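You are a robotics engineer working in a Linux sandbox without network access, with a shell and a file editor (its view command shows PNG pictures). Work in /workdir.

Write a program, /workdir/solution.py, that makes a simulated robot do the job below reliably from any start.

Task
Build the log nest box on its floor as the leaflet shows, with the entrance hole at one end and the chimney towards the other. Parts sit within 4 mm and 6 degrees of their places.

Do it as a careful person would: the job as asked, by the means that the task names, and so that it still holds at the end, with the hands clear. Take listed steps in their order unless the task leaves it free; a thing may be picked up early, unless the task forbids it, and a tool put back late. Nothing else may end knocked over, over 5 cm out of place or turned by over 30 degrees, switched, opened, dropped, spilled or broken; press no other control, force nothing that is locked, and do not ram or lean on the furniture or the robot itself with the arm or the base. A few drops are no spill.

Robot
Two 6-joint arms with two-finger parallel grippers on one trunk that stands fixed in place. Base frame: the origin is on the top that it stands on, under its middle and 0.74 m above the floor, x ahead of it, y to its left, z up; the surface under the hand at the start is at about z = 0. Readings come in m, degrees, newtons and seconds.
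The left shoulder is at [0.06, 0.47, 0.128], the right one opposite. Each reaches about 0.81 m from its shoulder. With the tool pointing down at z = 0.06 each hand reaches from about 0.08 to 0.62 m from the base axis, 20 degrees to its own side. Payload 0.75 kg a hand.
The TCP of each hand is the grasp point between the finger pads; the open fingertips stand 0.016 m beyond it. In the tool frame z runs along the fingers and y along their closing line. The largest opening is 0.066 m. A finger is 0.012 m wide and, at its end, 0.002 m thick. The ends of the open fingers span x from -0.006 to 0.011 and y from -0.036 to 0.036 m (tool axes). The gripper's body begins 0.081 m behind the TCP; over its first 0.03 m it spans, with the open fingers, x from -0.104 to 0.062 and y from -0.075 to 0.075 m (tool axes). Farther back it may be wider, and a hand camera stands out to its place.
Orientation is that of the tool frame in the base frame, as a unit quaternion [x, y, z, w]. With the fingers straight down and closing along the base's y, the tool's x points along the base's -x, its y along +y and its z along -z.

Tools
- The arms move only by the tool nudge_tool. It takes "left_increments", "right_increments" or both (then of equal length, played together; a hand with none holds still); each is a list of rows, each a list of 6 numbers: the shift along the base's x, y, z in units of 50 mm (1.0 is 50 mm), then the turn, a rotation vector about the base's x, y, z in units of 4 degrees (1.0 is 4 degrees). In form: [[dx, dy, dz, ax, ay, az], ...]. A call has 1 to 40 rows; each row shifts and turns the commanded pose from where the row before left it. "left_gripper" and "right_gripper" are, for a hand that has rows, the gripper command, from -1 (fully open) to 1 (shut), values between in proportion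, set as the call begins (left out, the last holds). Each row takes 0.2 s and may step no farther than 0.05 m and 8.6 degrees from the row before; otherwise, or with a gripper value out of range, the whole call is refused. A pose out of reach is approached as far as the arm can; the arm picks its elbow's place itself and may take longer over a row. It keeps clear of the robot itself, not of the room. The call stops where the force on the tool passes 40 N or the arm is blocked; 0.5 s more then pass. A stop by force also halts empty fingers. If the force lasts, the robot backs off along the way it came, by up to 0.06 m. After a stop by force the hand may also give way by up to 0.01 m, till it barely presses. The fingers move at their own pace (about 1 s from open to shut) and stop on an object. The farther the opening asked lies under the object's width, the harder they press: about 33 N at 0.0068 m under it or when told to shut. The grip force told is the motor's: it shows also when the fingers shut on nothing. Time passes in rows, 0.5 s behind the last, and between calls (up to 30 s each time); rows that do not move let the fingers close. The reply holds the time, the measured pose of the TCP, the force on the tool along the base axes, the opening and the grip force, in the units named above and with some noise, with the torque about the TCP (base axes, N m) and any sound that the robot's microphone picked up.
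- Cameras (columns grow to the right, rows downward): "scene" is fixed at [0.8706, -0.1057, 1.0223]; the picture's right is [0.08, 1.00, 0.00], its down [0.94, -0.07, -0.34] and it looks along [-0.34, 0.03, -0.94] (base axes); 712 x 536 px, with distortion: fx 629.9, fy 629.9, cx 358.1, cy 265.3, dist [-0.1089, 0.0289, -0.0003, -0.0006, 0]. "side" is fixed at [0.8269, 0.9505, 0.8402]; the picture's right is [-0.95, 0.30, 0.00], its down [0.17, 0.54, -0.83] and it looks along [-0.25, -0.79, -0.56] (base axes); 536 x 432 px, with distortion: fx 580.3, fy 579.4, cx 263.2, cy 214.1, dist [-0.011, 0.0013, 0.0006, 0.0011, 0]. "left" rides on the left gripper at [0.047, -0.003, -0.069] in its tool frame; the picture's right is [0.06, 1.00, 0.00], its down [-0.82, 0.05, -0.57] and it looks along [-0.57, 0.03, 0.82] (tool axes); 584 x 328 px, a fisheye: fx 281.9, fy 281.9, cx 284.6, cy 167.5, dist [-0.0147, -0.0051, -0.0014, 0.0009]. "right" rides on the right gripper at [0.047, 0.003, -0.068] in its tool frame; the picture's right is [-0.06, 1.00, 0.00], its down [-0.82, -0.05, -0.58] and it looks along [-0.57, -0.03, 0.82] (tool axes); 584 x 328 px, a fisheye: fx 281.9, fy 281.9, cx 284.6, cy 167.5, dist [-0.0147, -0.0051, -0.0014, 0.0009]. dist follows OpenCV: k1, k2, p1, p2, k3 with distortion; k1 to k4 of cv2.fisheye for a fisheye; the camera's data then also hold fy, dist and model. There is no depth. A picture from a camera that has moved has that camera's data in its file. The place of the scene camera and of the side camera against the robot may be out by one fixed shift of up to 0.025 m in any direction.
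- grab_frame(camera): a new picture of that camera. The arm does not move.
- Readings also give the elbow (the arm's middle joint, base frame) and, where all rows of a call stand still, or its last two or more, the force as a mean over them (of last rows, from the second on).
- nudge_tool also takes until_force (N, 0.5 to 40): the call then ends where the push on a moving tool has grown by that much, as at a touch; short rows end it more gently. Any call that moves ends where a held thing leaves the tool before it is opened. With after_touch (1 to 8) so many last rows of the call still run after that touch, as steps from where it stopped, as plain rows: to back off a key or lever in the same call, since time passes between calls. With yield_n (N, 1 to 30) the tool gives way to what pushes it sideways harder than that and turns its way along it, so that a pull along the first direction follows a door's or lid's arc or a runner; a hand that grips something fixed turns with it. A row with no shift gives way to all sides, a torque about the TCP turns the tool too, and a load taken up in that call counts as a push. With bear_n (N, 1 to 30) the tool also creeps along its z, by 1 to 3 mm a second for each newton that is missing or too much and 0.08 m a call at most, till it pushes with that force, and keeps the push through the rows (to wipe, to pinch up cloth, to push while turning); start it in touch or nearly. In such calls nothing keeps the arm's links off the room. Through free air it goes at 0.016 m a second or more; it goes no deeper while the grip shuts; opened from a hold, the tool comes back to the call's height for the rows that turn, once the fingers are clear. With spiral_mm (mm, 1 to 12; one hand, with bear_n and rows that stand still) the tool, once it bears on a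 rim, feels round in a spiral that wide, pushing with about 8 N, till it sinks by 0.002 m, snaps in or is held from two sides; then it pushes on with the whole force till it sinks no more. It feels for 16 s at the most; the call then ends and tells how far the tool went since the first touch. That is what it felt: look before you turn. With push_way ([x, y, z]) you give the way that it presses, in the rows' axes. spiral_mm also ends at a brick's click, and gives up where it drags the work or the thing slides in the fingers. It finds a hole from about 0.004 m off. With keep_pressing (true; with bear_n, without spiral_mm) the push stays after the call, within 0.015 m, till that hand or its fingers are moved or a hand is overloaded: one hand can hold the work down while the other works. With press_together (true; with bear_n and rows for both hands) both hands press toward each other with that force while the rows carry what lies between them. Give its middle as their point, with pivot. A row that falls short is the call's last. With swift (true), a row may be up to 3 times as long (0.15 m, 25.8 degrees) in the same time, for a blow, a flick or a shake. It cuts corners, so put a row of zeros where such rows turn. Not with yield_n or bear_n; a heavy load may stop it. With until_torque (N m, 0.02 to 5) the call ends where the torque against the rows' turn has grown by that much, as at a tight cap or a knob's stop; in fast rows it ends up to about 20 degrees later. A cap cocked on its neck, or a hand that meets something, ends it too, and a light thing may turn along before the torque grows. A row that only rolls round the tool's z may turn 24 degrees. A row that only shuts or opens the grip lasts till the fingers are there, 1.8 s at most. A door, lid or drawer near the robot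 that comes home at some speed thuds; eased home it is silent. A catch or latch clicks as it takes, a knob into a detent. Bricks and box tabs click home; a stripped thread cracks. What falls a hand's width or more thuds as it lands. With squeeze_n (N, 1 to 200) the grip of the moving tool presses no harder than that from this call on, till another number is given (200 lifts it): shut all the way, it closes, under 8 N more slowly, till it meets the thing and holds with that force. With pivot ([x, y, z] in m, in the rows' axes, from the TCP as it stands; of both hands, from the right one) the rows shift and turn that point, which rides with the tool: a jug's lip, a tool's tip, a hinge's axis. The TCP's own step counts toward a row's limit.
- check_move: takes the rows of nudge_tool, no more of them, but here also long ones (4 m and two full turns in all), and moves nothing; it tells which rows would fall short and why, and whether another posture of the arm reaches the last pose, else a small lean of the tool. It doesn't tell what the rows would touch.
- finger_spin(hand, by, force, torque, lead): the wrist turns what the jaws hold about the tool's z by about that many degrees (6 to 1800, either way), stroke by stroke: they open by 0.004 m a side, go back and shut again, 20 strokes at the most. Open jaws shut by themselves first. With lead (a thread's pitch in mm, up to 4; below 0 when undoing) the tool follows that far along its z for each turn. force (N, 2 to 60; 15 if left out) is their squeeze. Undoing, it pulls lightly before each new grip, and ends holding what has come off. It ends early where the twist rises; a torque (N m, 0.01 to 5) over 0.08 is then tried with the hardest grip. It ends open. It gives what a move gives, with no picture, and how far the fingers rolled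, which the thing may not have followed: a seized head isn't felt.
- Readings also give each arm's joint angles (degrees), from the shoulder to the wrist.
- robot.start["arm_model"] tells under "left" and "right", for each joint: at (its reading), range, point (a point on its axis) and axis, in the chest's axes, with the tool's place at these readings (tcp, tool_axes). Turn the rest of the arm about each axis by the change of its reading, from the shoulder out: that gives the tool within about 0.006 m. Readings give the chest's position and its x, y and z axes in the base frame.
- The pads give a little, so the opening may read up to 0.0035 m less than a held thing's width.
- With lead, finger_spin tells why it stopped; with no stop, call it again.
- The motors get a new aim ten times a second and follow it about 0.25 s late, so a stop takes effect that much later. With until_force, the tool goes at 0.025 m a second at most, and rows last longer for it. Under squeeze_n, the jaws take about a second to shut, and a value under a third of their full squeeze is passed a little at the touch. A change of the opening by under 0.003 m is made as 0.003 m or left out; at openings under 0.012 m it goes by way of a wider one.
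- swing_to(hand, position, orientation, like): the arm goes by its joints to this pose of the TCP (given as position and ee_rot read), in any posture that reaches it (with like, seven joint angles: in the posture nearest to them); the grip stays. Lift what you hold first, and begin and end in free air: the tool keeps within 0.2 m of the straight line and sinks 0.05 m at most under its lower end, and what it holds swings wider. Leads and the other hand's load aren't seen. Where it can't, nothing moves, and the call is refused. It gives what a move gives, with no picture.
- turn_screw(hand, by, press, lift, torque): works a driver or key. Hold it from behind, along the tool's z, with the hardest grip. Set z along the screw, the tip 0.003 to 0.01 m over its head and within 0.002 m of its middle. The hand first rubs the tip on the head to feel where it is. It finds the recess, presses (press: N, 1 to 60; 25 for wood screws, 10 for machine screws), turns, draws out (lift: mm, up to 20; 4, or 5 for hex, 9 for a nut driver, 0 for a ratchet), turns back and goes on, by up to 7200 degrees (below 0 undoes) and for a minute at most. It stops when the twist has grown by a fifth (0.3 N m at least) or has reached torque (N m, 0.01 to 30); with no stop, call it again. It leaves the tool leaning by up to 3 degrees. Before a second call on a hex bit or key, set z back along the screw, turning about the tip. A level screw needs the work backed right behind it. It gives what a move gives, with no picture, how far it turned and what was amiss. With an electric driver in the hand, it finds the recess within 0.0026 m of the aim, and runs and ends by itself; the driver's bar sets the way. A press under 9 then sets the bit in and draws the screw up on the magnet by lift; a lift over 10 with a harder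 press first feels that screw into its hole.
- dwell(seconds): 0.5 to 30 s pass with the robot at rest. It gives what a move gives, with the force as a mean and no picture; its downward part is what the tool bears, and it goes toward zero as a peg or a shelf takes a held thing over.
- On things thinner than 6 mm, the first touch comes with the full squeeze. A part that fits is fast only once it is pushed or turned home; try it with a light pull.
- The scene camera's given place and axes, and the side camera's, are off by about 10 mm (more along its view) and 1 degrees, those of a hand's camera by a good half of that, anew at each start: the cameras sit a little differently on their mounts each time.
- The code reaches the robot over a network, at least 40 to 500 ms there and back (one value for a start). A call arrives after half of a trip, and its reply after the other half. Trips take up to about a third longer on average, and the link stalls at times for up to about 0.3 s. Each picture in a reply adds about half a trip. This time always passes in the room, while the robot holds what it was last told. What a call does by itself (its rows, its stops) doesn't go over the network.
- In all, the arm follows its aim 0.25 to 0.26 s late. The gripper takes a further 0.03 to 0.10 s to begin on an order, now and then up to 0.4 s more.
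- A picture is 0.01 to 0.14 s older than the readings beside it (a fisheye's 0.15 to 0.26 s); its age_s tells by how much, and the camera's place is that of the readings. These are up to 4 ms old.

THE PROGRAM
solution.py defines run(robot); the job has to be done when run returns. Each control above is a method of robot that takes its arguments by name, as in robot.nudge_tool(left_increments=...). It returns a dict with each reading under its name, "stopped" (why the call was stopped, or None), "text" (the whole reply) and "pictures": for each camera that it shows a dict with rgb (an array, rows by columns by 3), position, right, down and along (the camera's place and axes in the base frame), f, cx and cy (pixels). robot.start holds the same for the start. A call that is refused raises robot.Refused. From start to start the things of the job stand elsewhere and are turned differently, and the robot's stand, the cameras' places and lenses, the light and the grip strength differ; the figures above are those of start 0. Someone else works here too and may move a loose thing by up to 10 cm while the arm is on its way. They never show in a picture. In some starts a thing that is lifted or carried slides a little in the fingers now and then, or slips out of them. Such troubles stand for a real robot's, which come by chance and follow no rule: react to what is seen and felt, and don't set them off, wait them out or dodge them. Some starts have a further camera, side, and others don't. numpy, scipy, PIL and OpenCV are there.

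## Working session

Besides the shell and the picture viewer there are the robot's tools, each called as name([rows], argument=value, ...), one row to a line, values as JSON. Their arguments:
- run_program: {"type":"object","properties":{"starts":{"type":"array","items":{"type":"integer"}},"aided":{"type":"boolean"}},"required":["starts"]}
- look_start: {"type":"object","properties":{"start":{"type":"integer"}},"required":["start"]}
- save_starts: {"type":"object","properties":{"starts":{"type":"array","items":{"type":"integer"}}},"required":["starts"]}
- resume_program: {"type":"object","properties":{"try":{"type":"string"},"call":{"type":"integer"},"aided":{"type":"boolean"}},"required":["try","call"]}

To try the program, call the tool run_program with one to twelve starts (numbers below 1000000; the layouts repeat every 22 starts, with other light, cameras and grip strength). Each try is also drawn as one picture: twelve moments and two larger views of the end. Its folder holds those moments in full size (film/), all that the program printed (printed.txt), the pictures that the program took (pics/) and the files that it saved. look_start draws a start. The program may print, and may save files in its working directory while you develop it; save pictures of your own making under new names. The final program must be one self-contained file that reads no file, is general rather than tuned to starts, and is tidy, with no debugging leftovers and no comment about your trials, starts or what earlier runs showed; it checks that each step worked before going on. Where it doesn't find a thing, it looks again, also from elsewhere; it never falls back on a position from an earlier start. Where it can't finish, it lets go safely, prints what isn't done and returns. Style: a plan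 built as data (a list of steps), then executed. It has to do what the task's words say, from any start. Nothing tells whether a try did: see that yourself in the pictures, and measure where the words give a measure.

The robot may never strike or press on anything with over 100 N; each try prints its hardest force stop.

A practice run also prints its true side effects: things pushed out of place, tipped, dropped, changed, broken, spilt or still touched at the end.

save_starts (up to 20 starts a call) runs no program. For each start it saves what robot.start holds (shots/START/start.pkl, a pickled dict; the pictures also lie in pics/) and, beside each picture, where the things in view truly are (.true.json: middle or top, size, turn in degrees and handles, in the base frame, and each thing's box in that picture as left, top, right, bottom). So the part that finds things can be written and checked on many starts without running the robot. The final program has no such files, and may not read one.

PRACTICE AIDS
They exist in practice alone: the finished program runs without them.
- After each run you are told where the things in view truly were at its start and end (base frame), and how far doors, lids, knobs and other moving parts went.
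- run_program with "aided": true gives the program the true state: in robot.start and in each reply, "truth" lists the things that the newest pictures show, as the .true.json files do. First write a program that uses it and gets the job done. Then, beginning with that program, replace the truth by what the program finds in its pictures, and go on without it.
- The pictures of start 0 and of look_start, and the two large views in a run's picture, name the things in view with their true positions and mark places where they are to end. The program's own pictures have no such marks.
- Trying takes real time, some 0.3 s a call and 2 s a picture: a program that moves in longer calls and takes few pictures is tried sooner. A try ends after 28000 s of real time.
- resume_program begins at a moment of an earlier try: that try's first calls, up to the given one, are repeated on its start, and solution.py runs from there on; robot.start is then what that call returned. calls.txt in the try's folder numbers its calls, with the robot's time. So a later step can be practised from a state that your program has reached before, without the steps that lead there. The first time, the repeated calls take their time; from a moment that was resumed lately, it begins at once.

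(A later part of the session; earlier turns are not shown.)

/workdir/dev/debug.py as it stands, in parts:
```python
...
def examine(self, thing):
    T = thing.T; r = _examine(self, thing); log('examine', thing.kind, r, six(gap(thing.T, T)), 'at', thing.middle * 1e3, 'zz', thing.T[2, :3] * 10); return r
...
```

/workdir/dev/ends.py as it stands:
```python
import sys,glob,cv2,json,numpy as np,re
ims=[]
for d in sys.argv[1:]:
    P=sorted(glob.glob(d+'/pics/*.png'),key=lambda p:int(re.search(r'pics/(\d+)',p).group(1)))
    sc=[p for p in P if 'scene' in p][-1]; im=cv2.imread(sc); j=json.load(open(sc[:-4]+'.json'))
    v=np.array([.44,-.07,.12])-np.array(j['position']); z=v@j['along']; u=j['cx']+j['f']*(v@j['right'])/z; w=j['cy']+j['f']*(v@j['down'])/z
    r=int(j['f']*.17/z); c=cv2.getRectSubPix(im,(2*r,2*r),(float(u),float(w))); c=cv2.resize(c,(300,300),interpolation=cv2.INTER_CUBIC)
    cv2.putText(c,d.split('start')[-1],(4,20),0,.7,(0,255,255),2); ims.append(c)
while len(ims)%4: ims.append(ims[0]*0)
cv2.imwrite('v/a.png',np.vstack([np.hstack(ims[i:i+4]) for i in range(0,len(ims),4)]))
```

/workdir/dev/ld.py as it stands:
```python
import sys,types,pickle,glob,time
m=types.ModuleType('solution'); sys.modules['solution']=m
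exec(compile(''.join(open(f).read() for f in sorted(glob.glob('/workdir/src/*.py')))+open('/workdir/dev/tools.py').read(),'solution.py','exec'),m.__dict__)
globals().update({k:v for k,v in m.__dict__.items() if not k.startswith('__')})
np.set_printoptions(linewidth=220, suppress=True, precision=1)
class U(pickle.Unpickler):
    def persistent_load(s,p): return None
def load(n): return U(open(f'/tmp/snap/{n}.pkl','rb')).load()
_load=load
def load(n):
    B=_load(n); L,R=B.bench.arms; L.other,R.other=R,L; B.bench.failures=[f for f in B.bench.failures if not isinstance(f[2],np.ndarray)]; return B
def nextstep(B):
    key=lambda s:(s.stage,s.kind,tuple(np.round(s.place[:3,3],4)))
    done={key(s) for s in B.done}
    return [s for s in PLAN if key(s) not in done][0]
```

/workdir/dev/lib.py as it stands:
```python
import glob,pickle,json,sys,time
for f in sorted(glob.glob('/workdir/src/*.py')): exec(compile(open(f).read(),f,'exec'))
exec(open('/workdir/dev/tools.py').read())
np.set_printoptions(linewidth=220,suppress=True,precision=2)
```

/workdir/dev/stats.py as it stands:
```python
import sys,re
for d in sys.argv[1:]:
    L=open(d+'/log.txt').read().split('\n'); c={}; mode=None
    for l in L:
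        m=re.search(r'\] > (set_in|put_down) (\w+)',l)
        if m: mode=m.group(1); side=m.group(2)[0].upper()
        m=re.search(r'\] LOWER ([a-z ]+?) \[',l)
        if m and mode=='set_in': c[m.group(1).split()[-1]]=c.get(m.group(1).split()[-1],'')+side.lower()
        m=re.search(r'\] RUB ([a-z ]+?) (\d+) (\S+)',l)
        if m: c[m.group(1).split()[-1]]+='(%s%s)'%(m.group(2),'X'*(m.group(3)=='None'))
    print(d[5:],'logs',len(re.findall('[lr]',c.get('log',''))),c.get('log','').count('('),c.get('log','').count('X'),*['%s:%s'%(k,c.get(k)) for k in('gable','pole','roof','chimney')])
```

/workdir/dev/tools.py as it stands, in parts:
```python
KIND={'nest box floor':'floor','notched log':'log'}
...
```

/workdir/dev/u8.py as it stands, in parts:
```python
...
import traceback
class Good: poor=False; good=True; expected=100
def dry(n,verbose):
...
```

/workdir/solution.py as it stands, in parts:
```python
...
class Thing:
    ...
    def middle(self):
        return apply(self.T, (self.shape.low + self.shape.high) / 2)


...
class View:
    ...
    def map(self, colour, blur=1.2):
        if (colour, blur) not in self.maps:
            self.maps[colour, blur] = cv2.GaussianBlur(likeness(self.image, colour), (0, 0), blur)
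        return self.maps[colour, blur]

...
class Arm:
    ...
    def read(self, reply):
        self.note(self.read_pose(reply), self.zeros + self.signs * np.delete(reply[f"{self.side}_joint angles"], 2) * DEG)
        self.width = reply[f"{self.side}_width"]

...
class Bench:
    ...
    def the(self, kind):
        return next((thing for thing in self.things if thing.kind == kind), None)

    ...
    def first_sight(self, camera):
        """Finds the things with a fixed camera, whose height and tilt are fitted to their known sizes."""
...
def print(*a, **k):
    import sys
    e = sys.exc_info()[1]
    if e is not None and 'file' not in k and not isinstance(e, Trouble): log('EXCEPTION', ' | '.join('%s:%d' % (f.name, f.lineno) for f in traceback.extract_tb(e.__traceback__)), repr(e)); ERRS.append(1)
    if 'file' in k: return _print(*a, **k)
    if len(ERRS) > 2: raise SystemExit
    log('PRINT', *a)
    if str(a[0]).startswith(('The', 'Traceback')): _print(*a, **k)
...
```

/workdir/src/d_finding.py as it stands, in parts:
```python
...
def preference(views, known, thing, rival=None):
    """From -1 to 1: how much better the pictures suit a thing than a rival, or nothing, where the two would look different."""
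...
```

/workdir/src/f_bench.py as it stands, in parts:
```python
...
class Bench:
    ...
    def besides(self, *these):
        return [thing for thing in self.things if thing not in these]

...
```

```bash
cd /workdir; sed -i 's/class Good: poor=False;/class Good: poor=False; doubtful=False;/' dev/u8.py; grep -l first_sight dev/*.py; cat dev/fake.py; cat dev/pine.py | head -40
```

```text
dev/sol_019.py
dev/u5.py
dev/u8.py
dev/v8.py
dev/y5.py
dev/y7.py
dev/z5.py
dev/z6.py
# kinematic stand-in for planner tests: no pictures
exec(open('/workdir/dev/lib.py').read())
class Fake:
    class Refused(Exception): pass
    def __init__(s,n):
        s.start=pickle.load(open(f'/workdir/shots/{n}/start.pkl','rb')); s.r=dict(s.start); s.n=0; s.t=0
        s.T={h:pose(s.r[h+'_position'],Rotation.from_quat(s.r[h+'_ee_rot']).as_matrix()) for h in('left','right')}
        s.arm={h:Arm(s,h) for h in s.T}
    def nudge_tool(s,**k):
        s.n+=1
        for h in s.T:
            for row in k.get(h+'_increments',[]):
                row=np.array(row); assert np.linalg.norm(row[:3])<=1 and np.linalg.norm(row[3:])*4<=8.6; s.T[h]=moved(s.T[h],row*np.repeat([.05,4*DEG],3)); s.t+=.2
            s.r[h+'_position']=s.T[h][:3,3]; s.r[h+'_ee_rot']=Rotation.from_matrix(s.T[h][:3,:3]).as_quat()
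            a=s.arm[h]; s.r[h+'_joint angles']=np.insert((a.inverse_kinematics(s.T[h])-a.zeros)*a.signs/DEG,2,0)
            if h+'_gripper' in k: s.r[h+'_width']=.033*(1-k[h+'_gripper'])
        s.t+=.5
        return s.r
    def grab_frame(s,camera): return s.start
exec(open('/workdir/dev/ld.py').read())
import json,re,os
rows=[]
def pic(p):
    j=json.load(open(p[:-4]+'.json')); j['rgb']=cv2.imread(p)[...,::-1].copy(); return j
for s in range(40):
    for cam in 'scene','side':
        p=f'shots/{s}/pics/000_{cam}.png'
        if not os.path.exists(p): continue
        t=[x for x in json.load(open(p[:-4]+'.true.json'))['things'] if x['name']=='ridge pole'] if os.path.exists(p[:-4]+'.true.json') else []
        if not t: continue
        j=pic(p); l,tp,r,b=map(int,t[0]['box']); c=j['rgb'][max(tp,0):b+1,max(l,0):r+1].reshape(-1,3).astype(float)
        c=c[(c[:,1]>110)&(c[:,2]<.97*c[:,1])&(c[:,0]>=.97*c[:,1])]
        if len(c)<20: continue
        c=c[np.argsort(-c[:,1])[:len(c)//2]]; m=np.median(c,0); bal=white_balance(j['rgb']); d=developed(m[None,None],bal)[0,0]
        rows.append((m[1],s,cam,m,bal,d,np.log((d[0]+4)/(d[1]+4)),np.log((d[2]+4)/(d[1]+4)),likeness(d,PINE)))
for r in sorted(rows,key=lambda r:r[0]): print(r[1],r[2],r[3],np.round(r[4]*100),r[5],'%.2f %.2f L%.2f'%r[6:])
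```

```bash
cd /workdir; cat > dev/fs.py <<'EOF'
# first sight on saved starts: fs.py SRC_DIR starts...
import sys,glob,json,pickle,types,time
src=sys.argv[1]
m=types.ModuleType('solution'); sys.modules['solution']=m
exec(compile(''.join(open(f).read() for f in sorted(glob.glob(src+'/*.py')))+open('/workdir/dev/tools.py').read(),'solution.py','exec'),m.__dict__)
globals().update({k:v for k,v in m.__dict__.items() if not k.startswith('__')})
class R:
    def __init__(s,n): s.start=pickle.load(open(f'/workdir/shots/{n}/start.pkl','rb'))
    def grab_frame(s,camera): return s.start
for n in map(int,sys.argv[2:]):
    b=Bench(R(n)); t=time.process_time(); b.first_sight('scene')
    raw=json.load(open(f'/workdir/shots/{n}/pics/000_scene.true.json'))['things']
    tr=[(KIND.get(x['name'],x['name']),np.array(x['centre'])) for x in raw if 'centre' in x]
    f=[c for k,c in tr if k=='floor'][0]; d=f[:2]-b.the('floor').T[:2,3]; bad=[]
    for th in b.things:
        if th.kind in('board','leaflet'): continue
        c=[c for k,c in tr if k[-4:]==th.kind[-4:]]
        if not c: bad.append(th.kind+'?'); continue
        e=min(np.linalg.norm(x[:2]-th.middle[:2]-d) for x in c)
        if e>.014: bad.append('%s %.0f'%(th.kind,e*1e3))
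    print(n,'missing',{k:v for k,v in b.missing.items() if v},'bad',bad,'%.0fs'%(time.process_time()-t),flush=True)
EOF
export OMP_NUM_THREADS=1; (python3 dev/fs.py src $(seq 0 2 39) > /tmp/fs_a.txt 2>&1 &  python3 dev/fs.py src $(seq 1 2 39) > /tmp/fs_b.txt 2>&1; wait); sort -n /tmp/fs_a.txt /tmp/fs_b.txt
```

```text
0 missing {} bad ['roof?', 'chimney?'] 11s
1 missing {} bad ['roof?', 'chimney?'] 11s
2 missing {} bad ['roof?', 'chimney?'] 12s
3 missing {} bad ['roof?', 'chimney?'] 12s
4 missing {} bad ['roof?', 'chimney?'] 13s
5 missing {} bad ['roof?', 'chimney?'] 13s
6 missing {} bad ['roof?', 'chimney?'] 12s
7 missing {} bad ['roof?', 'chimney?'] 12s
8 missing {} bad ['roof?', 'chimney?'] 13s
9 missing {} bad ['roof?', 'chimney?'] 13s
10 missing {'entrance gable': 1} bad ['roof?', 'chimney?'] 14s
11 missing {} bad ['roof?', 'chimney?'] 14s
12 missing {} bad ['roof?', 'chimney?'] 14s
13 missing {} bad ['roof?', 'chimney?'] 14s
14 missing {} bad ['roof?', 'chimney?'] 13s
15 missing {} bad ['roof?', 'chimney?'] 13s
16 missing {} bad ['roof?', 'chimney?'] 13s
17 missing {} bad ['roof?', 'chimney?'] 14s
18 missing {} bad ['roof?', 'chimney?'] 14s
19 missing {} bad ['roof?', 'chimney?'] 14s
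20 missing {} bad ['roof?', 'chimney?', 'entrance gable 15'] 14s
21 missing {} bad ['roof?', 'chimney?'] 14s
22 missing {} bad ['roof?', 'chimney?'] 14s
23 missing {} bad ['roof?', 'chimney?'] 14s
24 missing {} bad ['roof?', 'chimney?'] 13s
25 missing {} bad ['roof?', 'chimney?'] 13s
26 missing {} bad ['roof?', 'chimney?'] 12s
27 missing {} bad ['roof?', 'chimney?'] 12s
28 missing {} bad ['roof?', 'chimney?'] 12s
29 missing {} bad ['roof?', 'chimney?'] 13s
30 missing {} bad ['roof?', 'chimney?'] 14s
31 missing {} bad ['roof?', 'chimney?', 'entrance gable 84'] 14s
32 missing {} bad ['roof?', 'chimney?', 'entrance gable 18'] 14s
33 missing {} bad ['roof?', 'chimney?'] 14s
34 missing {} bad ['roof?', 'chimney?'] 13s
35 missing {} bad ['roof?', 'chimney?'] 13s
36 missing {} bad ['roof?', 'chimney?'] 13s
37 missing {} bad ['roof?', 'chimney?'] 13s
38 missing {} bad ['roof?', 'chimney?'] 14s
39 missing {} bad ['roof?', 'chimney?'] 13s
```

```bash
cd /workdir; export OMP_NUM_THREADS=1; (python3 dev/fs.py /tmp/src_019 10 20 > /tmp/fs_a.txt 2>&1 &  python3 dev/fs.py /tmp/src_019 31 32 > /tmp/fs_b.txt 2>&1; wait); sort -n /tmp/fs_a.txt /tmp/fs_b.txt; python3 - <<'EOF'
import json
for t in json.load(open('/workdir/shots/31/pics/000_scene.true.json'))['things']:
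    if 'log' not in t['name']: print({k:v for k,v in t.items() if k in('name','centre','yaw','box','top')})
EOF
```

```text
10 missing {'entrance gable': 1} bad ['roof?', 'chimney?'] 11s
20 missing {} bad ['roof?', 'chimney?', 'entrance gable 15'] 11s
31 missing {} bad ['roof?', 'chimney?', 'entrance gable 84'] 11s
32 missing {} bad ['roof?', 'chimney?'] 11s
{'name': 'nest box floor', 'centre': [0.44, -0.07, 0.027], 'yaw': 90.0, 'box': [221, 237, 346, 348]}
{'name': 'entrance gable', 'centre': [0.585, 0.13, 0.05], 'yaw': 90.0, 'box': [230, 160, 294, 217]}
{'name': 'plain gable', 'centre': [0.335, -0.385, 0.05], 'yaw': -82.0, 'box': [326, 410, 400, 465]}
{'name': 'ridge pole', 'centre': [0.43, 0.122, 0.02], 'yaw': 90.0, 'box': [187, 213, 246, 273]}
```

```bash
cd /workdir; export OMP_NUM_THREADS=1; grep -a "examine\|lose" runs/020_start114/log.txt | head -4; cat > /tmp/q.py <<'EOF'
exec(open('/workdir/dev/ld.py').read())
B=load('020_start114_30'); b=B.bench
p=b.the('ridge pole'); print(p and p.T[:3,3]*1e3)
for v in (b.overview,b.close_up): v.maps={}
print(b.examine(p), p.T[:3,3]*1e3)
print(preference([b.close_up], b.besides(p), p))
EOF
python3 /tmp/q.py; python3 dev/u8.py 15 | tail -5
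```

```text
[30 107s] examine ridge pole False [0. 0. 0. 0. 0. 0.] at [421.9 128.3  20. ] zz [ 0. -0. 10.]
[30 107s] > lose ridge pole
[45 143s] examine ridge pole False [0. 0. 0. 0. 0. 0.] at [421.7 127.9  20. ] zz [ 0.  0. 10.]
[45 143s] > lose ridge pole
[421.9 128.3  20. ]
True [421.9 128.3  20. ]
0.3722298557911738
8 True ['Rpla(350,-295) o0 l0 c0 w46'] 1.7s 154 301
9 True ['Lrid(430,122) o24 l-50 c0 w40', 'gap20', '>Rrid(333,-65) o-12 l20 c0 w40'] 7.4s 175 355
10 True ['Lroo(421,262) o-13 l50 c0 w52', 'gap13', '>Rroo(330,-60) o13 l-20 c0 w52', 'NEAR14'] 7.3s 198 427
11 True ['Lchi(584,339) o0 l0 c50 w49'] 2.6s 210 453
15 left 0 {'pick': 17, 'hand': 2, 'near14': 1} cpu 57 sim 453
```

run_program(starts=[133,134,135,136,137,138,139,140,141,142,143])

```text
start 133: the program ran to its end; ended at 995 s after 605 calls; force stops 0; side effects: none; picture: runs/021_start133/film.png
truly, at the start (base frame, m): nest box floor middle [0.44, -0.07, 0.027], turned 90.0 degrees; notched log middle [0.572, -0.215, 0.024], turned 180.0 degrees; notched log middle [0.572, -0.268, 0.024], turned 180.0 degrees; notched log middle [0.572, -0.321, 0.024], turned 180.0 degrees; notched log middle [0.609, -0.388, 0.024], turned 177.0 degrees; notched log middle [0.572, -0.427, 0.024], turned 180.0 degrees; notched log middle [0.572, -0.48, 0.024], turned 180.0 degrees; notched log middle [0.455, -0.295, 0.024], turned 90.0 degrees; notched log middle [0.415, -0.327, 0.024], turned -91.0 degrees; notched log middle [0.64, -0.07, 0.024], turned 90.0 degrees; notched log middle [0.585, -0.07, 0.024], turned 90.0 degrees; notched log middle [0.64, 0.13, 0.024], turned 90.0 degrees; notched log middle [0.43, 0.067, 0.024], turned 180.0 degrees; entrance gable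 middle [0.553, 0.275, 0.05], turned -92.0 degrees; plain gable middle [0.35, -0.295, 0.05], turned 90.0 degrees; ridge pole middle [0.43, 0.122, 0.02], turned 90.0 degrees
truly, at the end (base frame, m): nest box floor middle [0.44, -0.07, 0.027], turned 90.0 degrees; notched log middle [0.44, -0.126, 0.054], turned 180.0 degrees; notched log middle [0.385, -0.07, 0.066], turned -90.0 degrees; notched log middle [0.441, -0.014, 0.078], turned 180.0 degrees; notched log middle [0.496, -0.071, 0.09], turned -90.0 degrees; notched log middle [0.384, -0.07, 0.09], turned -90.0 degrees; notched log middle [0.44, -0.126, 0.101], turned 180.0 degrees; notched log middle [0.497, -0.07, 0.066], turned -90.0 degrees; notched log middle [0.441, -0.126, 0.078], turned 180.0 degrees; notched log middle [0.441, -0.014, 0.054], turned 180.0 degrees; notched log middle [0.384, -0.07, 0.042], turned 90.0 degrees; notched log middle [0.44, -0.014, 0.101], turned 180.0 degrees; notched log middle [0.496, -0.07, 0.042], turned 90.0 degrees; entrance gable middle [0.496, -0.07, 0.14], turned -90.0 degrees; plain gable middle [0.384, -0.071, 0.14], turned 90.0 degrees; ridge pole middle [0.44, -0.071, 0.169], turned -90.0 degrees
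The nest box is built. No part is seen more than 1.2 mm beside its place.

start 134: the program ran to its end; ended at 1265 s after 631 calls; force stops 0; side effects: none; picture: runs/021_start134/film.png
truly, at the start (base frame, m): nest box floor middle [0.428, -0.069, 0.027], turned 179.0 degrees; notched log middle [0.572, -0.215, 0.024], turned 180.0 degrees; notched log middle [0.572, -0.268, 0.024], turned 180.0 degrees; notched log middle [0.572, -0.321, 0.024], turned 180.0 degrees; notched log middle [0.572, -0.374, 0.024], turned 180.0 degrees; notched log middle [0.572, -0.427, 0.024], turned 180.0 degrees; notched log middle [0.572, -0.48, 0.024], turned 180.0 degrees; notched log middle [0.455, -0.295, 0.024], turned 90.0 degrees; notched log middle [0.403, -0.295, 0.024], turned 90.0 degrees; notched log middle [0.64, -0.07, 0.024], turned 90.0 degrees; notched log middle [0.585, -0.07, 0.024], turned 90.0 degrees; notched log middle [0.64, 0.13, 0.024], turned 90.0 degrees; notched log middle [0.43, 0.067, 0.024], turned 180.0 degrees; entrance gable middle [0.585, 0.13, 0.05], turned 90.0 degrees; plain gable middle [0.35, -0.295, 0.05], turned 90.0 degrees; ridge pole middle [0.43, 0.122, 0.02], turned 90.0 degrees
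truly, at the end (base frame, m): nest box floor middle [0.429, -0.069, 0.027], turned 180.0 degrees; notched log middle [0.373, -0.068, 0.054], turned -90.0 degrees; notched log middle [0.373, -0.069, 0.078], turned -91.0 degrees; notched log middle [0.485, -0.07, 0.078], turned -91.0 degrees; notched log middle [0.429, -0.126, 0.09], turned 179.0 degrees; notched log middle [0.43, -0.014, 0.09], turned 179.0 degrees; notched log middle [0.374, -0.069, 0.101], turned -90.0 degrees; notched log middle [0.43, -0.013, 0.066], turned 179.0 degrees; notched log middle [0.429, -0.125, 0.066], turned -1.0 degrees; notched log middle [0.486, -0.069, 0.054], turned 90.0 degrees; notched log middle [0.429, -0.013, 0.042], turned 0.0 degrees; notched log middle [0.486, -0.07, 0.101], turned 90.0 degrees; notched log middle [0.429, -0.125, 0.042], turned 180.0 degrees; entrance gable middle [0.43, -0.126, 0.14], turned 180.0 degrees; plain gable middle [0.431, -0.014, 0.14], turned 0.0 degrees; ridge pole middle [0.43, -0.071, 0.169], turned 0.0 degrees
The nest box is built. No part is seen more than 3.9 mm beside its place.

start 135: the program ran to its end; ended at 1102 s after 608 calls; force stops 0; side effects: none; picture: runs/021_start135/film.png
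truly, at the start (base frame, m): nest box floor middle [0.439, -0.069, 0.027], turned 91.0 degrees; notched log middle [0.574, -0.211, 0.024], turned -179.0 degrees; notched log middle [0.575, -0.264, 0.024], turned -179.0 degrees; notched log middle [0.576, -0.317, 0.024], turned -179.0 degrees; notched log middle [0.577, -0.37, 0.024], turned -179.0 degrees; notched log middle [0.578, -0.423, 0.024], turned -179.0 degrees; notched log middle [0.579, -0.476, 0.024], turned -179.0 degrees; notched log middle [0.459, -0.293, 0.024], turned 91.0 degrees; notched log middle [0.407, -0.294, 0.024], turned 91.0 degrees; notched log middle [0.639, -0.065, 0.024], turned 91.0 degrees; notched log middle [0.584, -0.066, 0.024], turned 91.0 degrees; notched log middle [0.635, 0.135, 0.024], turned 91.0 degrees; notched log middle [0.426, 0.068, 0.024], turned -179.0 degrees; entrance gable middle [0.564, 0.312, 0.05], turned -77.0 degrees; plain gable middle [0.3, -0.36, 0.046], turned -151.0 degrees; ridge pole middle [0.425, 0.123, 0.02], turned 91.0 degrees
truly, at the end (base frame, m): nest box floor middle [0.439, -0.069, 0.027], turned 91.0 degrees; notched log middle [0.441, -0.124, 0.054], turned -179.0 degrees; notched log middle [0.441, -0.124, 0.078], turned -179.0 degrees; notched log middle [0.496, -0.067, 0.09], turned -89.0 degrees; notched log middle [0.384, -0.07, 0.09], turned -89.0 degrees; notched log middle [0.441, -0.124, 0.101], turned -179.0 degrees; notched log middle [0.439, -0.012, 0.101], turned -179.0 degrees; notched log middle [0.496, -0.068, 0.066], turned -89.0 degrees; notched log middle [0.384, -0.07, 0.066], turned 91.0 degrees; notched log middle [0.439, -0.012, 0.054], turned -179.0 degrees; notched log middle [0.383, -0.07, 0.042],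 turned 91.0 degrees; notched log middle [0.439, -0.012, 0.078], turned -179.0 degrees; notched log middle [0.495, -0.067, 0.042], turned 91.0 degrees; entrance gable middle [0.496, -0.067, 0.14], turned -89.0 degrees; plain gable middle [0.384, -0.07, 0.14], turned -89.0 degrees; ridge pole middle [0.441, -0.068, 0.169], turned -89.0 degrees
The nest box is built. No part is seen more than 2.0 mm beside its place.

start 136: the program ran to its end; ended at 1330 s after 747 calls; force stops 0; side effects: none; picture: runs/021_start136/film.png
truly, at the start (base frame, m): nest box floor middle [0.44, -0.07, 0.027], turned 90.0 degrees; notched log middle [0.572, -0.215, 0.024], turned 180.0 degrees; notched log middle [0.572, -0.268, 0.024], turned 180.0 degrees; notched log middle [0.572, -0.321, 0.024], turned 180.0 degrees; notched log middle [0.572, -0.374, 0.024], turned 180.0 degrees; notched log middle [0.572, -0.427, 0.024], turned 180.0 degrees; notched log middle [0.572, -0.48, 0.024], turned 180.0 degrees; notched log middle [0.446, -0.284, 0.024], turned -92.0 degrees; notched log middle [0.403, -0.295, 0.024], turned 90.0 degrees; notched log middle [0.64, -0.07, 0.024], turned 90.0 degrees; notched log middle [0.585, -0.07, 0.024], turned 90.0 degrees; notched log middle [0.64, 0.13, 0.024], turned 90.0 degrees; notched log middle [0.43, 0.067, 0.024], turned 180.0 degrees; entrance gable middle [0.57, 0.152, 0.05], turned -76.0 degrees; plain gable middle [0.35, -0.295, 0.05], turned 90.0 degrees; ridge pole middle [0.43, 0.122, 0.02], turned 90.0 degrees
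truly, at the end (base frame, m): nest box floor middle [0.441, -0.069, 0.027], turned 90.0 degrees; notched log middle [0.442, -0.125, 0.054], turned 180.0 degrees; notched log middle [0.442, -0.124, 0.078], turned 180.0 degrees; notched log middle [0.442, -0.012, 0.078], turned 0.0 degrees; notched log middle [0.386, -0.068, 0.09], turned -90.0 degrees; notched log middle [0.442, -0.125, 0.101], turned 180.0 degrees; notched log middle [0.441, -0.013, 0.101], turned 0.0 degrees; notched log middle [0.498, -0.069, 0.066], turned 90.0 degrees; notched log middle [0.386, -0.068, 0.066], turned 90.0 degrees; notched log middle [0.442, -0.013, 0.054], turned 180.0 degrees; notched log middle [0.385, -0.069, 0.042], turned 90.0 degrees; notched log middle [0.498, -0.068, 0.09], turned 90.0 degrees; notched log middle [0.497, -0.069, 0.042], turned 90.0 degrees; entrance gable middle [0.498, -0.069, 0.14], turned -90.0 degrees; plain gable middle [0.385, -0.069, 0.14], turned 90.0 degrees; ridge pole middle [0.442, -0.069, 0.169], turned -90.0 degrees
The nest box is built. No part is seen more than 2.0 mm beside its place.

start 137: the program ran to its end; ended at 1128 s after 654 calls; force stops 0; side effects: none; picture: runs/021_start137/film.png
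truly, at the start (base frame, m): nest box floor middle [0.44, -0.07, 0.027], turned 90.0 degrees; notched log middle [0.572, -0.215, 0.024], turned 180.0 degrees; notched log middle [0.572, -0.268, 0.024], turned 180.0 degrees; notched log middle [0.572, -0.321, 0.024], turned 180.0 degrees; notched log middle [0.572, -0.374, 0.024], turned 180.0 degrees; notched log middle [0.506, -0.424, 0.024], turned -180.0 degrees; notched log middle [0.572, -0.48, 0.024], turned 180.0 degrees; notched log middle [0.455, -0.295, 0.024], turned 90.0 degrees; notched log middle [0.403, -0.295, 0.024], turned 90.0 degrees; notched log middle [0.64, -0.07, 0.024], turned 90.0 degrees; notched log middle [0.585, -0.07, 0.024], turned 90.0 degrees; notched log middle [0.64, 0.13, 0.024], turned 90.0 degrees; notched log middle [0.441, 0.065, 0.024], turned 174.0 degrees; entrance gable middle [0.558, 0.153, 0.05], turned -85.0 degrees; plain gable middle [0.35, -0.295, 0.05], turned 90.0 degrees; ridge pole middle [0.43, 0.122, 0.02], turned 90.0 degrees
truly, at the end (base frame, m): nest box floor middle [0.441, -0.07, 0.027], turned 90.0 degrees; notched log middle [0.441, -0.126, 0.054], turned 180.0 degrees; notched log middle [0.442, -0.125, 0.078], turned 180.0 degrees; notched log middle [0.497, -0.07, 0.09], turned -90.0 degrees; notched log middle [0.385, -0.07, 0.09], turned -90.0 degrees; notched log middle [0.441, -0.126, 0.101], turned 180.0 degrees; notched log middle [0.442, -0.014, 0.101], turned 180.0 degrees; notched log middle [0.498, -0.07, 0.066], turned -90.0 degrees; notched log middle [0.386, -0.07, 0.066], turned 90.0 degrees; notched log middle [0.442, -0.014, 0.054], turned 0.0 degrees; notched log middle [0.385, -0.069, 0.042], turned 90.0 degrees; notched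 log middle [0.442, -0.014, 0.078], turned 180.0 degrees; notched log middle [0.497, -0.07, 0.042], turned 90.0 degrees; entrance gable middle [0.498, -0.071, 0.14], turned -90.0 degrees; plain gable middle [0.385, -0.07, 0.14], turned 90.0 degrees; ridge pole middle [0.441, -0.07, 0.169], turned -90.0 degrees
The nest box is built. No part is seen more than 2.3 mm beside its place.

start 138: the program ran to its end; ended at 1037 s after 615 calls; force stops 0; side effects: none; picture: runs/021_start138/film.png
truly, at the start (base frame, m): nest box floor middle [0.435, -0.077, 0.027], turned 91.0 degrees; notched log middle [0.57, -0.22, 0.024], turned -179.0 degrees; notched log middle [0.571, -0.273, 0.024], turned -179.0 degrees; notched log middle [0.571, -0.326, 0.024], turned -179.0 degrees; notched log middle [0.593, -0.379, 0.024], turned -167.0 degrees; notched log middle [0.573, -0.432, 0.024], turned -179.0 degrees; notched log middle [0.565, -0.476, 0.024], turned -179.0 degrees; notched log middle [0.454, -0.302, 0.024], turned 91.0 degrees; notched log middle [0.402, -0.303, 0.024], turned 91.0 degrees; notched log middle [0.635, -0.074, 0.024], turned 91.0 degrees; notched log middle [0.58, -0.075, 0.024], turned 91.0 degrees; notched log middle [0.632, 0.126, 0.024], turned 91.0 degrees; notched log middle [0.423, 0.059, 0.024], turned -179.0 degrees; entrance gable middle [0.577, 0.125, 0.05], turned 91.0 degrees; plain gable middle [0.331, -0.352, 0.05], turned -88.0 degrees; ridge pole middle [0.422, 0.114, 0.02], turned 91.0 degrees
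truly, at the end (base frame, m): nest box floor middle [0.435, -0.077, 0.027], turned 91.0 degrees; notched log middle [0.437, -0.133, 0.054], turned -179.0 degrees; notched log middle [0.437, -0.133, 0.078], turned -179.0 degrees; notched log middle [0.492, -0.076, 0.09], turned -89.0 degrees; notched log middle [0.38, -0.078, 0.09], turned -89.0 degrees; notched log middle [0.437, -0.133, 0.101], turned -180.0 degrees; notched log middle [0.435, -0.021, 0.101], turned -180.0 degrees; notched log middle [0.492, -0.076, 0.066], turned 91.0 degrees; notched log middle [0.38, -0.078, 0.066], turned 91.0 degrees; notched log middle [0.435, -0.021, 0.054], turned -179.0 degrees; notched log middle [0.38, -0.078, 0.042], turned 91.0 degrees; notched log middle [0.435, -0.021, 0.078], turned -179.0 degrees; notched log middle [0.492, -0.077, 0.042], turned 91.0 degrees; entrance gable middle [0.492, -0.076, 0.14], turned 91.0 degrees; plain gable middle [0.38, -0.078, 0.14], turned -89.0 degrees; ridge pole middle [0.436, -0.077, 0.169], turned -89.0 degrees
The nest box is built. No part is seen more than 1.4 mm beside its place.

start 139: the program ran to its end; ended at 1290 s after 782 calls; force stops 0; side effects: none; picture: runs/021_start139/film.png
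truly, at the start (base frame, m): nest box floor middle [0.44, -0.07, 0.027], turned 90.0 degrees; notched log middle [0.572, -0.215, 0.024], turned 180.0 degrees; notched log middle [0.572, -0.268, 0.024], turned 180.0 degrees; notched log middle [0.572, -0.321, 0.024], turned 180.0 degrees; notched log middle [0.572, -0.374, 0.024], turned 180.0 degrees; notched log middle [0.572, -0.427, 0.024], turned 180.0 degrees; notched log middle [0.572, -0.48, 0.024], turned 180.0 degrees; notched log middle [0.455, -0.295, 0.024], turned 90.0 degrees; notched log middle [0.403, -0.295, 0.024], turned 90.0 degrees; notched log middle [0.659, -0.099, 0.024], turned 87.0 degrees; notched log middle [0.585, -0.07, 0.024], turned 90.0 degrees; notched log middle [0.64, 0.13, 0.024], turned 90.0 degrees; notched log middle [0.43, 0.067, 0.024], turned 180.0 degrees; entrance gable middle [0.585, 0.13, 0.05], turned 90.0 degrees; plain gable middle [0.35, -0.295, 0.05], turned 90.0 degrees; ridge pole middle [0.43, 0.122, 0.02], turned 90.0 degrees
truly, at the end (base frame, m): nest box floor middle [0.441, -0.069, 0.027], turned 90.0 degrees; notched log middle [0.441, -0.125, 0.054], turned -180.0 degrees; notched log middle [0.442, -0.125, 0.078], turned -180.0 degrees; notched log middle [0.441, -0.013, 0.078], turned -180.0 degrees; notched log middle [0.497, -0.069, 0.09], turned -90.0 degrees; notched log middle [0.385, -0.07, 0.09], turned -90.0 degrees; notched log middle [0.441, -0.126, 0.101], turned -180.0 degrees; notched log middle [0.497, -0.069, 0.066], turned -89.0 degrees; notched log middle [0.385, -0.07, 0.066], turned 90.0 degrees; notched log middle [0.441, -0.013, 0.054], turned -180.0 degrees; notched log middle [0.385, -0.07, 0.042], turned 90.0 degrees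; notched log middle [0.44, -0.013, 0.101], turned -180.0 degrees; notched log middle [0.497, -0.07, 0.042], turned -90.0 degrees; entrance gable middle [0.496, -0.069, 0.14], turned 90.0 degrees; plain gable middle [0.384, -0.07, 0.14], turned 90.0 degrees; ridge pole middle [0.441, -0.07, 0.169], turned -90.0 degrees
The nest box is built. No part is seen more than 1.7 mm beside its place.

start 140: the program ran to its end; ended at 1338 s after 619 calls; force stops 0; side effects: none; picture: runs/021_start140/film.png
truly, at the start (base frame, m): nest box floor middle [0.44, -0.07, 0.027], turned 90.0 degrees; notched log middle [0.572, -0.215, 0.024], turned -180.0 degrees; notched log middle [0.572, -0.268, 0.024], turned -180.0 degrees; notched log middle [0.572, -0.321, 0.024], turned -180.0 degrees; notched log middle [0.572, -0.374, 0.024], turned -180.0 degrees; notched log middle [0.558, -0.411, 0.024], turned -1.0 degrees; notched log middle [0.607, -0.455, 0.024], turned 178.0 degrees; notched log middle [0.462, -0.276, 0.024], turned 90.0 degrees; notched log middle [0.403, -0.295, 0.024], turned 90.0 degrees; notched log middle [0.64, -0.07, 0.024], turned 90.0 degrees; notched log middle [0.585, -0.07, 0.024], turned 90.0 degrees; notched log middle [0.64, 0.13, 0.024], turned 90.0 degrees; notched log middle [0.43, 0.067, 0.024], turned -180.0 degrees; entrance gable middle [0.585, 0.13, 0.05], turned 90.0 degrees; plain gable middle [0.35, -0.295, 0.05], turned 90.0 degrees; ridge pole middle [0.43, 0.122, 0.02], turned 90.0 degrees
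truly, at the end (base frame, m): nest box floor middle [0.44, -0.07, 0.027], turned 90.0 degrees; notched log middle [0.441, -0.125, 0.054], turned -180.0 degrees; notched log middle [0.441, -0.126, 0.078], turned -180.0 degrees; notched log middle [0.44, -0.014, 0.078], turned 0.0 degrees; notched log middle [0.497, -0.07, 0.09], turned 90.0 degrees; notched log middle [0.385, -0.07, 0.09], turned 90.0 degrees; notched log middle [0.441, -0.126, 0.101], turned 180.0 degrees; notched log middle [0.497, -0.069, 0.066], turned 90.0 degrees; notched log middle [0.385, -0.069, 0.066], turned 90.0 degrees; notched log middle [0.441, -0.013, 0.054], turned 180.0 degrees; notched log middle [0.385, -0.07, 0.042], turned 90.0 degrees; notched log middle [0.441, -0.014, 0.101], turned 180.0 degrees; notched log middle [0.496, -0.07, 0.042], turned 90.0 degrees; entrance gable middle [0.496, -0.07, 0.14], turned 90.0 degrees; plain gable middle [0.384, -0.07, 0.14], turned 90.0 degrees; ridge pole middle [0.441, -0.07, 0.169], turned -90.0 degrees
The nest box is built. No part is seen more than 1.8 mm beside its place.

start 141: the program ran to its end; ended at 1430 s after 664 calls; force stops 0; side effects: none; picture: runs/021_start141/film.png
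truly, at the start (base frame, m): nest box floor middle [0.44, -0.07, 0.027], turned 90.0 degrees; notched log middle [0.572, -0.215, 0.024], turned -180.0 degrees; notched log middle [0.572, -0.268, 0.024], turned -180.0 degrees; notched log middle [0.572, -0.321, 0.024], turned -180.0 degrees; notched log middle [0.572, -0.374, 0.024], turned -180.0 degrees; notched log middle [0.543, -0.422, 0.024], turned -172.0 degrees; notched log middle [0.572, -0.48, 0.024], turned -180.0 degrees; notched log middle [0.455, -0.295, 0.024], turned 90.0 degrees; notched log middle [0.403, -0.295, 0.024], turned 90.0 degrees; notched log middle [0.64, -0.07, 0.024], turned 90.0 degrees; notched log middle [0.585, -0.07, 0.024], turned 90.0 degrees; notched log middle [0.64, 0.13, 0.024], turned 90.0 degrees; notched log middle [0.43, 0.067, 0.024], turned -180.0 degrees; entrance gable middle [0.585, 0.13, 0.05], turned 90.0 degrees; plain gable middle [0.335, -0.385, 0.05], turned -82.0 degrees; ridge pole middle [0.43, 0.122, 0.02], turned 90.0 degrees
truly, at the end (base frame, m): nest box floor middle [0.441, -0.07, 0.027], turned 90.0 degrees; notched log middle [0.442, -0.125, 0.054], turned 180.0 degrees; notched log middle [0.442, -0.126, 0.078], turned -180.0 degrees; notched log middle [0.441, -0.014, 0.078], turned 0.0 degrees; notched log middle [0.386, -0.07, 0.09], turned -90.0 degrees; notched log middle [0.442, -0.126, 0.101], turned 180.0 degrees; notched log middle [0.441, -0.014, 0.101], turned 0.0 degrees; notched log middle [0.498, -0.069, 0.066], turned -90.0 degrees; notched log middle [0.386, -0.069, 0.066], turned 90.0 degrees; notched log middle [0.442, -0.013, 0.054], turned 180.0 degrees; notched log middle [0.385, -0.069, 0.042], turned 90.0 degrees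; notched log middle [0.497, -0.07, 0.09], turned 90.0 degrees; notched log middle [0.497, -0.069, 0.042], turned 90.0 degrees; entrance gable middle [0.498, -0.07, 0.14], turned 90.0 degrees; plain gable middle [0.386, -0.07, 0.14], turned -90.0 degrees; ridge pole middle [0.442, -0.07, 0.169], turned -90.0 degrees
The nest box is built. No part is seen more than 2.2 mm beside its place.

start 142: the program ran to its end; ended at 1208 s after 772 calls; force stops 0; side effects: none; picture: runs/021_start142/film.png
truly, at the start (base frame, m): nest box floor middle [0.44, -0.07, 0.027], turned 90.0 degrees; notched log middle [0.572, -0.215, 0.024], turned -180.0 degrees; notched log middle [0.572, -0.268, 0.024], turned -180.0 degrees; notched log middle [0.572, -0.321, 0.024], turned -180.0 degrees; notched log middle [0.572, -0.374, 0.024], turned -180.0 degrees; notched log middle [0.572, -0.427, 0.024], turned -180.0 degrees; notched log middle [0.572, -0.48, 0.024], turned -180.0 degrees; notched log middle [0.455, -0.295, 0.024], turned 90.0 degrees; notched log middle [0.403, -0.295, 0.024], turned 90.0 degrees; notched log middle [0.64, -0.07, 0.024], turned 90.0 degrees; notched log middle [0.585, -0.07, 0.024], turned 90.0 degrees; notched log middle [0.64, 0.13, 0.024], turned 90.0 degrees; notched log middle [0.43, 0.067, 0.024], turned -180.0 degrees; entrance gable middle [0.587, 0.143, 0.05], turned 102.0 degrees; plain gable middle [0.35, -0.295, 0.05], turned 90.0 degrees; ridge pole middle [0.43, 0.122, 0.02], turned 90.0 degrees
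truly, at the end (base frame, m): nest box floor middle [0.441, -0.069, 0.027], turned 90.0 degrees; notched log middle [0.442, -0.124, 0.054], turned 180.0 degrees; notched log middle [0.442, -0.125, 0.078], turned -180.0 degrees; notched log middle [0.442, -0.013, 0.078], turned -180.0 degrees; notched log middle [0.498, -0.068, 0.09], turned -90.0 degrees; notched log middle [0.386, -0.069, 0.09], turned -90.0 degrees; notched log middle [0.442, -0.124, 0.101], turned -179.0 degrees; notched log middle [0.498, -0.069, 0.066], turned -90.0 degrees; notched log middle [0.386, -0.069, 0.066], turned 90.0 degrees; notched log middle [0.442, -0.012, 0.054], turned 0.0 degrees; notched log middle [0.385, -0.069, 0.042], turned 90.0 degrees; notched log middle [0.441, -0.012, 0.101], turned -180.0 degrees; notched log middle [0.497, -0.069, 0.042], turned 90.0 degrees; entrance gable middle [0.498, -0.067, 0.14], turned 91.0 degrees; plain gable middle [0.385, -0.069, 0.14], turned 91.0 degrees; ridge pole middle [0.443, -0.068, 0.169], turned -89.0 degrees
The nest box is built. No part is seen more than 2.4 mm beside its place.

start 143: the program ran to its end; ended at 1177 s after 632 calls; force stops 0; side effects: none; picture: runs/021_start143/film.png
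truly, at the start (base frame, m): nest box floor middle [0.417, -0.065, 0.027], turned 1.0 degrees; notched log middle [0.572, -0.215, 0.024], turned 180.0 degrees; notched log middle [0.572, -0.268, 0.024], turned 180.0 degrees; notched log middle [0.572, -0.321, 0.024], turned 180.0 degrees; notched log middle [0.572, -0.374, 0.024], turned 180.0 degrees; notched log middle [0.572, -0.427, 0.024], turned 180.0 degrees; notched log middle [0.572, -0.48, 0.024], turned 180.0 degrees; notched log middle [0.455, -0.295, 0.024], turned 90.0 degrees; notched log middle [0.375, -0.323, 0.024], turned -104.0 degrees; notched log middle [0.64, -0.07, 0.024], turned 90.0 degrees; notched log middle [0.585, -0.07, 0.024], turned 90.0 degrees; notched log middle [0.64, 0.13, 0.024], turned 90.0 degrees; notched log middle [0.43, 0.067, 0.024], turned 180.0 degrees; entrance gable middle [0.585, 0.13, 0.05], turned 90.0 degrees; plain gable middle [0.292, -0.377, 0.038], turned 102.0 degrees; ridge pole middle [0.43, 0.122, 0.02], turned 90.0 degrees
truly, at the end (base frame, m): nest box floor middle [0.419, -0.064, 0.027], turned 1.0 degrees; notched log middle [0.364, -0.065, 0.054], turned -89.0 degrees; notched log middle [0.419, -0.008, 0.066], turned -179.0 degrees; notched log middle [0.476, -0.064, 0.078], turned -89.0 degrees; notched log middle [0.421, -0.121, 0.09], turned -179.0 degrees; notched log middle [0.42, -0.009, 0.09], turned -179.0 degrees; notched log middle [0.364, -0.066, 0.101], turned -89.0 degrees; notched log middle [0.421, -0.12, 0.066], turned 1.0 degrees; notched log middle [0.364, -0.066, 0.078], turned -89.0 degrees; notched log middle [0.476, -0.063, 0.054], turned 91.0 degrees; notched log middle [0.419, -0.008, 0.042], turned 1.0 degrees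; notched log middle [0.476, -0.064, 0.101], turned 91.0 degrees; notched log middle [0.421, -0.12, 0.042], turned -179.0 degrees; entrance gable middle [0.42, -0.121, 0.14], turned -179.0 degrees; plain gable middle [0.419, -0.009, 0.14], turned -179.0 degrees; ridge pole middle [0.419, -0.064, 0.169], turned 1.0 degrees
The nest box is built. No part is seen more than 2.7 mm beside its place.
```

```bash
cd /workdir; cp solution.py dev/sol_021.py; grep -a "PRINT\|EXCEPTION\|STOPPED" runs/021_*/log.txt | cut -c6-200; python3 dev/stats.py runs/021_*; python3 dev/ends.py runs/021_*
```

```text
021_start133/log.txt:[604 995s] PRINT The nest box is built. No part is seen more than 1.2 mm beside its place.
021_start134/log.txt:[322 646s] STOPPED stopped in row 6 (right hand): the held thing left the tool; the commanded pose is now the measured one time: 645.8
021_start134/log.txt:[322 646s] PRINT Stage 6: the right arm was stopped: stopped in row 6 (right hand): the held thing left the tool; the commanded pose is now the measured one.
021_start134/log.txt:[630 1264s] PRINT The nest box is built. No part is seen more than 3.9 mm beside its place.
021_start135/log.txt:[567 1012s] PRINT Stage 11: the chimney is not where it was.
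021_start135/log.txt:[607 1102s] PRINT The nest box is built. No part is seen more than 2.0 mm beside its place.
021_start136/log.txt:[164 316s] PRINT Stage 3: the log is no longer held as it was.
021_start136/log.txt:[746 1330s] PRINT The nest box is built. No part is seen more than 2.0 mm beside its place.
021_start137/log.txt:[614 1044s] PRINT Stage 11: the left arm cannot reach that far.
021_start137/log.txt:[653 1128s] PRINT The nest box is built. No part is seen more than 2.3 mm beside its place.
021_start138/log.txt:[614 1037s] PRINT The nest box is built. No part is seen more than 1.4 mm beside its place.
021_start139/log.txt:[181 331s] STOPPED stopped in row 7 (right hand): the held thing left the tool; the commanded pose is now the measured one time: 331.1
021_start139/log.txt:[181 331s] PRINT Stage 4: the right arm was stopped: stopped in row 7 (right hand): the held thing left the tool; the commanded pose is now the measured one.
021_start139/log.txt:[322 550s] STOPPED stopped in row 7 (right hand): the held thing left the tool; the commanded pose is now the measured one time: 550.4
021_start139/log.txt:[322 550s] PRINT Stage 6: the right arm was stopped: stopped in row 7 (right hand): the held thing left the tool; the commanded pose is now the measured one.
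021_start139/log.txt:[781 1290s] PRINT The nest box is built. No part is seen more than 1.7 mm beside its place.
021_start140/log.txt:[618 1337s] PRINT The nest box is built. No part is seen more than 1.8 mm beside its place.
021_start141/log.txt:[663 1429s] PRINT The nest box is built. No part is seen more than 2.2 mm beside its place.
021_start142/log.txt:[154 269s] PRINT Stage 3: the log is not where it was.
021_start142/log.txt:[448 693s] STOPPED stopped in row 7 (left hand): the held thing left the tool; the commanded pose is now the measured one time: 692.9
021_start142/log.txt:[448 693s] PRINT Stage 7: the left arm was stopped: stopped in row 7 (left hand): the held thing left the tool; the commanded pose is now the measured one.
021_start142/log.txt:[771 1207s] PRINT The nest box is built. No part is seen more than 2.4 mm beside its place.
021_start143/log.txt:[270 475s] PRINT Stage 6: the way to the log is no longer free.
021_start143/log.txt:[593 1089s] PRINT Stage 11: the chimney is not where it was.
021_start143/log.txt:[631 1176s] PRINT The nest box is built. No part is seen more than 2.7 mm beside its place.
021_start133 logs 12 2 0 gable:lr pole:r(1)r roof:r chimney:ll
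021_start134 logs 13 2 1 gable:rr pole:ll roof:l chimney:l(1)l
021_start135 logs 12 1 0 gable:lr pole:rr roof:r chimney:ll
021_start136 logs 13 4 0 gable:rr pole:rr roof:r chimney:ll
021_start137 logs 13 2 1 gable:rr pole:rr roof:r chimney:ll
021_start138 logs 12 2 0 gable:l(1)r pole:rr roof:r chimney:ll
021_start139 logs 12 4 0 gable:l(5)r pole:rr roof:r chimney:ll
021_start140 logs 12 0 0 gable:l(4)r pole:rr roof:r chimney:ll
021_start141 logs 12 3 0 gable:lr pole:rr roof:r chimney:l(1)l
021_start142 logs 12 4 0 gable:l(4)r pole:r(2)r roof:r(1) chimney:l(1)l
021_start143 logs 12 2 0 gable:rr(6) pole:ll roof:l chimney:ll
```

```bash
cd /workdir; awk '/=== STEP 11/{p=1} p' runs/021_start134/log.txt | grep -av "  move" | tail -50 | cut -c1-230
```

```text
[589 1184s] === STEP 11 chimney [ 40.2   0.  216.6]
[589 1184s] > take left chimney  
[591 1198s] look  l 122/129 d[ 0.6 -0.4 -0.6 -0.1  0.   0.1] floor 4/5 0.2s
[593 1201s] look  l 133/142 d[-0.1 -0.   0.4  0.1  0.1 -0. ] floor 3/3 0.2s
[595 1206s]   opening l 0.0 -> 24.9
[597 1208s] look  l 185/206 d[ 0.  -0.   0.2  0.1  0.   0. ] load 59/70 g[-0.8 -0.  -0.1  0.3 -0.2 -0.3] floor 4/5 0.2s
[597 1208s] > set_in left chimney 
[597 1208s] > watch left  
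[601 1215s] look  +S l 170/247 d[-0.4  0.6 -0.  -0.  -0.1  0.2] load 45/93 g[ 0.8 -0.2  4.4 -1.9 -0.3 -0.3] r 327/375 d[-0.1 -0.1  0.1 -0.  -0.  -0.1] floor 16/19 1.2s
[605 1220s] look  +S l 224/267 d[-0.3 -0.2 -0.4  0.  -0.1  0. ] load 71/86 g[ 0.7  0.1 -2.5  1.3  3.6  0.3] r 321/374 d[-0.  -0.1  0.1  0.   0.  -0.1] floor 17/19 1.1s
[610 1226s] look  +S l 193/268 d[-0.1 -0.2 -0.1  0.1 -0.   0. ] load 56/97 g[-0.   0.  -0.3  0.  -0.8 -0.1] r 333/374 d[-0.1  0.  -0.  -0.  -0.  -0. ] floor 17/19 1.3s
[611 1232s] LOWER chimney [ 0.9  0.3 19.2  0.8  2.4 14.9] -> [ 0.3  0.3 10.5  0.3  0.7  7.4]
[614 1232s] look  +S l 217/275 d[ 0.  -0.1 -0.1 -0.  -0.   0. ] load 81/105 g[ 0.  -0.   0.2  0.8  0.  -0. ] r 327/371 d[-0.1 -0.   0.   0.  -0.  -0. ] floor 17/19 1.4s
[614 1232s] misfit chimney [0.1 0.3 9. ] dz 0.6
[614 1232s] misfit chimney [0.1 0.3 9. ] dz 0.6
[615 1237s] RUB chimney 1 True sank 11.2
[618 1237s] look  +S l 217/268 d[-0.1 -0.1  0.1  0.  -0.1 -0. ] load 67/88 g[ 0.1  0.   0.2  0.2 -0.2  0.1] r 319/368 d[-0.   0.  -0.1 -0.   0.  -0. ] floor 17/19 MOVED leaflet [-20.1  17.9   0.   -0.   -0.   10.9] 1.5s
[618 1237s] misfit chimney [ 0.5  0.1 -2.1] dz 0.3
[619 1242s] LOWER chimney [ 0.   0.2  9.6 -0.  -0.2  8.2] -> [-1.  -0.5  1.5 -1.  -0.8  1. ]
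[622 1242s] look  +S l 246/249 d[-0.1 -0.1 -0.   0.  -0.   0. ] load 67/71 g[ 0.1 -0.  -0.3 -0.1  0.1 -0. ] r 309/369 d[ 0.  -0.1 -0.  -0.  -0.  -0. ] floor 17/19 1.4s
[622 1242s] misfit chimney [-0.3 -0.8  1.2] dz 0.1
[622 1242s] > centre left chimney 
[622 1242s] misfit chimney [-1.1 -1.1  1.2] dz 0.1
[622 1242s] > let_go left
[623 1247s]   opening l 35.5 -> 35.7
[627 1250s] look  +S l 135/137 d[ 0.1 -0.1  0.  -0.1  0.1  0.1] r 304/370 d[-0.1 -0.1  0.1  0.  -0.  -0. ] floor 16/19 1.1s
[627 1250s] misfit chimney [-2.2 -1.5 -0.6] dz -0.0
[627 1250s] === END True cpu 13
[628 1250s] glance scene
[628 1250s] > park left
[629 1260s] > park right
[630 1264s] misfit log [-2.1 -0.3  0. ] dz 0.0
[630 1264s] misfit log [-0.8  2.6  0. ] dz -0.0
[630 1264s] misfit log [-0.8  2.9  0. ] dz -0.0
[630 1264s] misfit log [-2.4 -1.5  0. ] dz 0.0
[630 1264s] misfit log [-2.8 -1.5  0. ] dz -0.0
[630 1264s] misfit entrance gable [-1.6  2.1  0. ] dz -0.0
[630 1264s] misfit plain gable [-1.8  2.1  0. ] dz -0.0
[630 1264s] misfit ridge pole [-3.9 -0.7  0. ] dz -0.0
[630 1264s] misfit chimney [-2.2 -1.5  0. ] dz -0.0
[630 1264s] PRINT The nest box is built. No part is seen more than 3.9 mm beside its place.
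```

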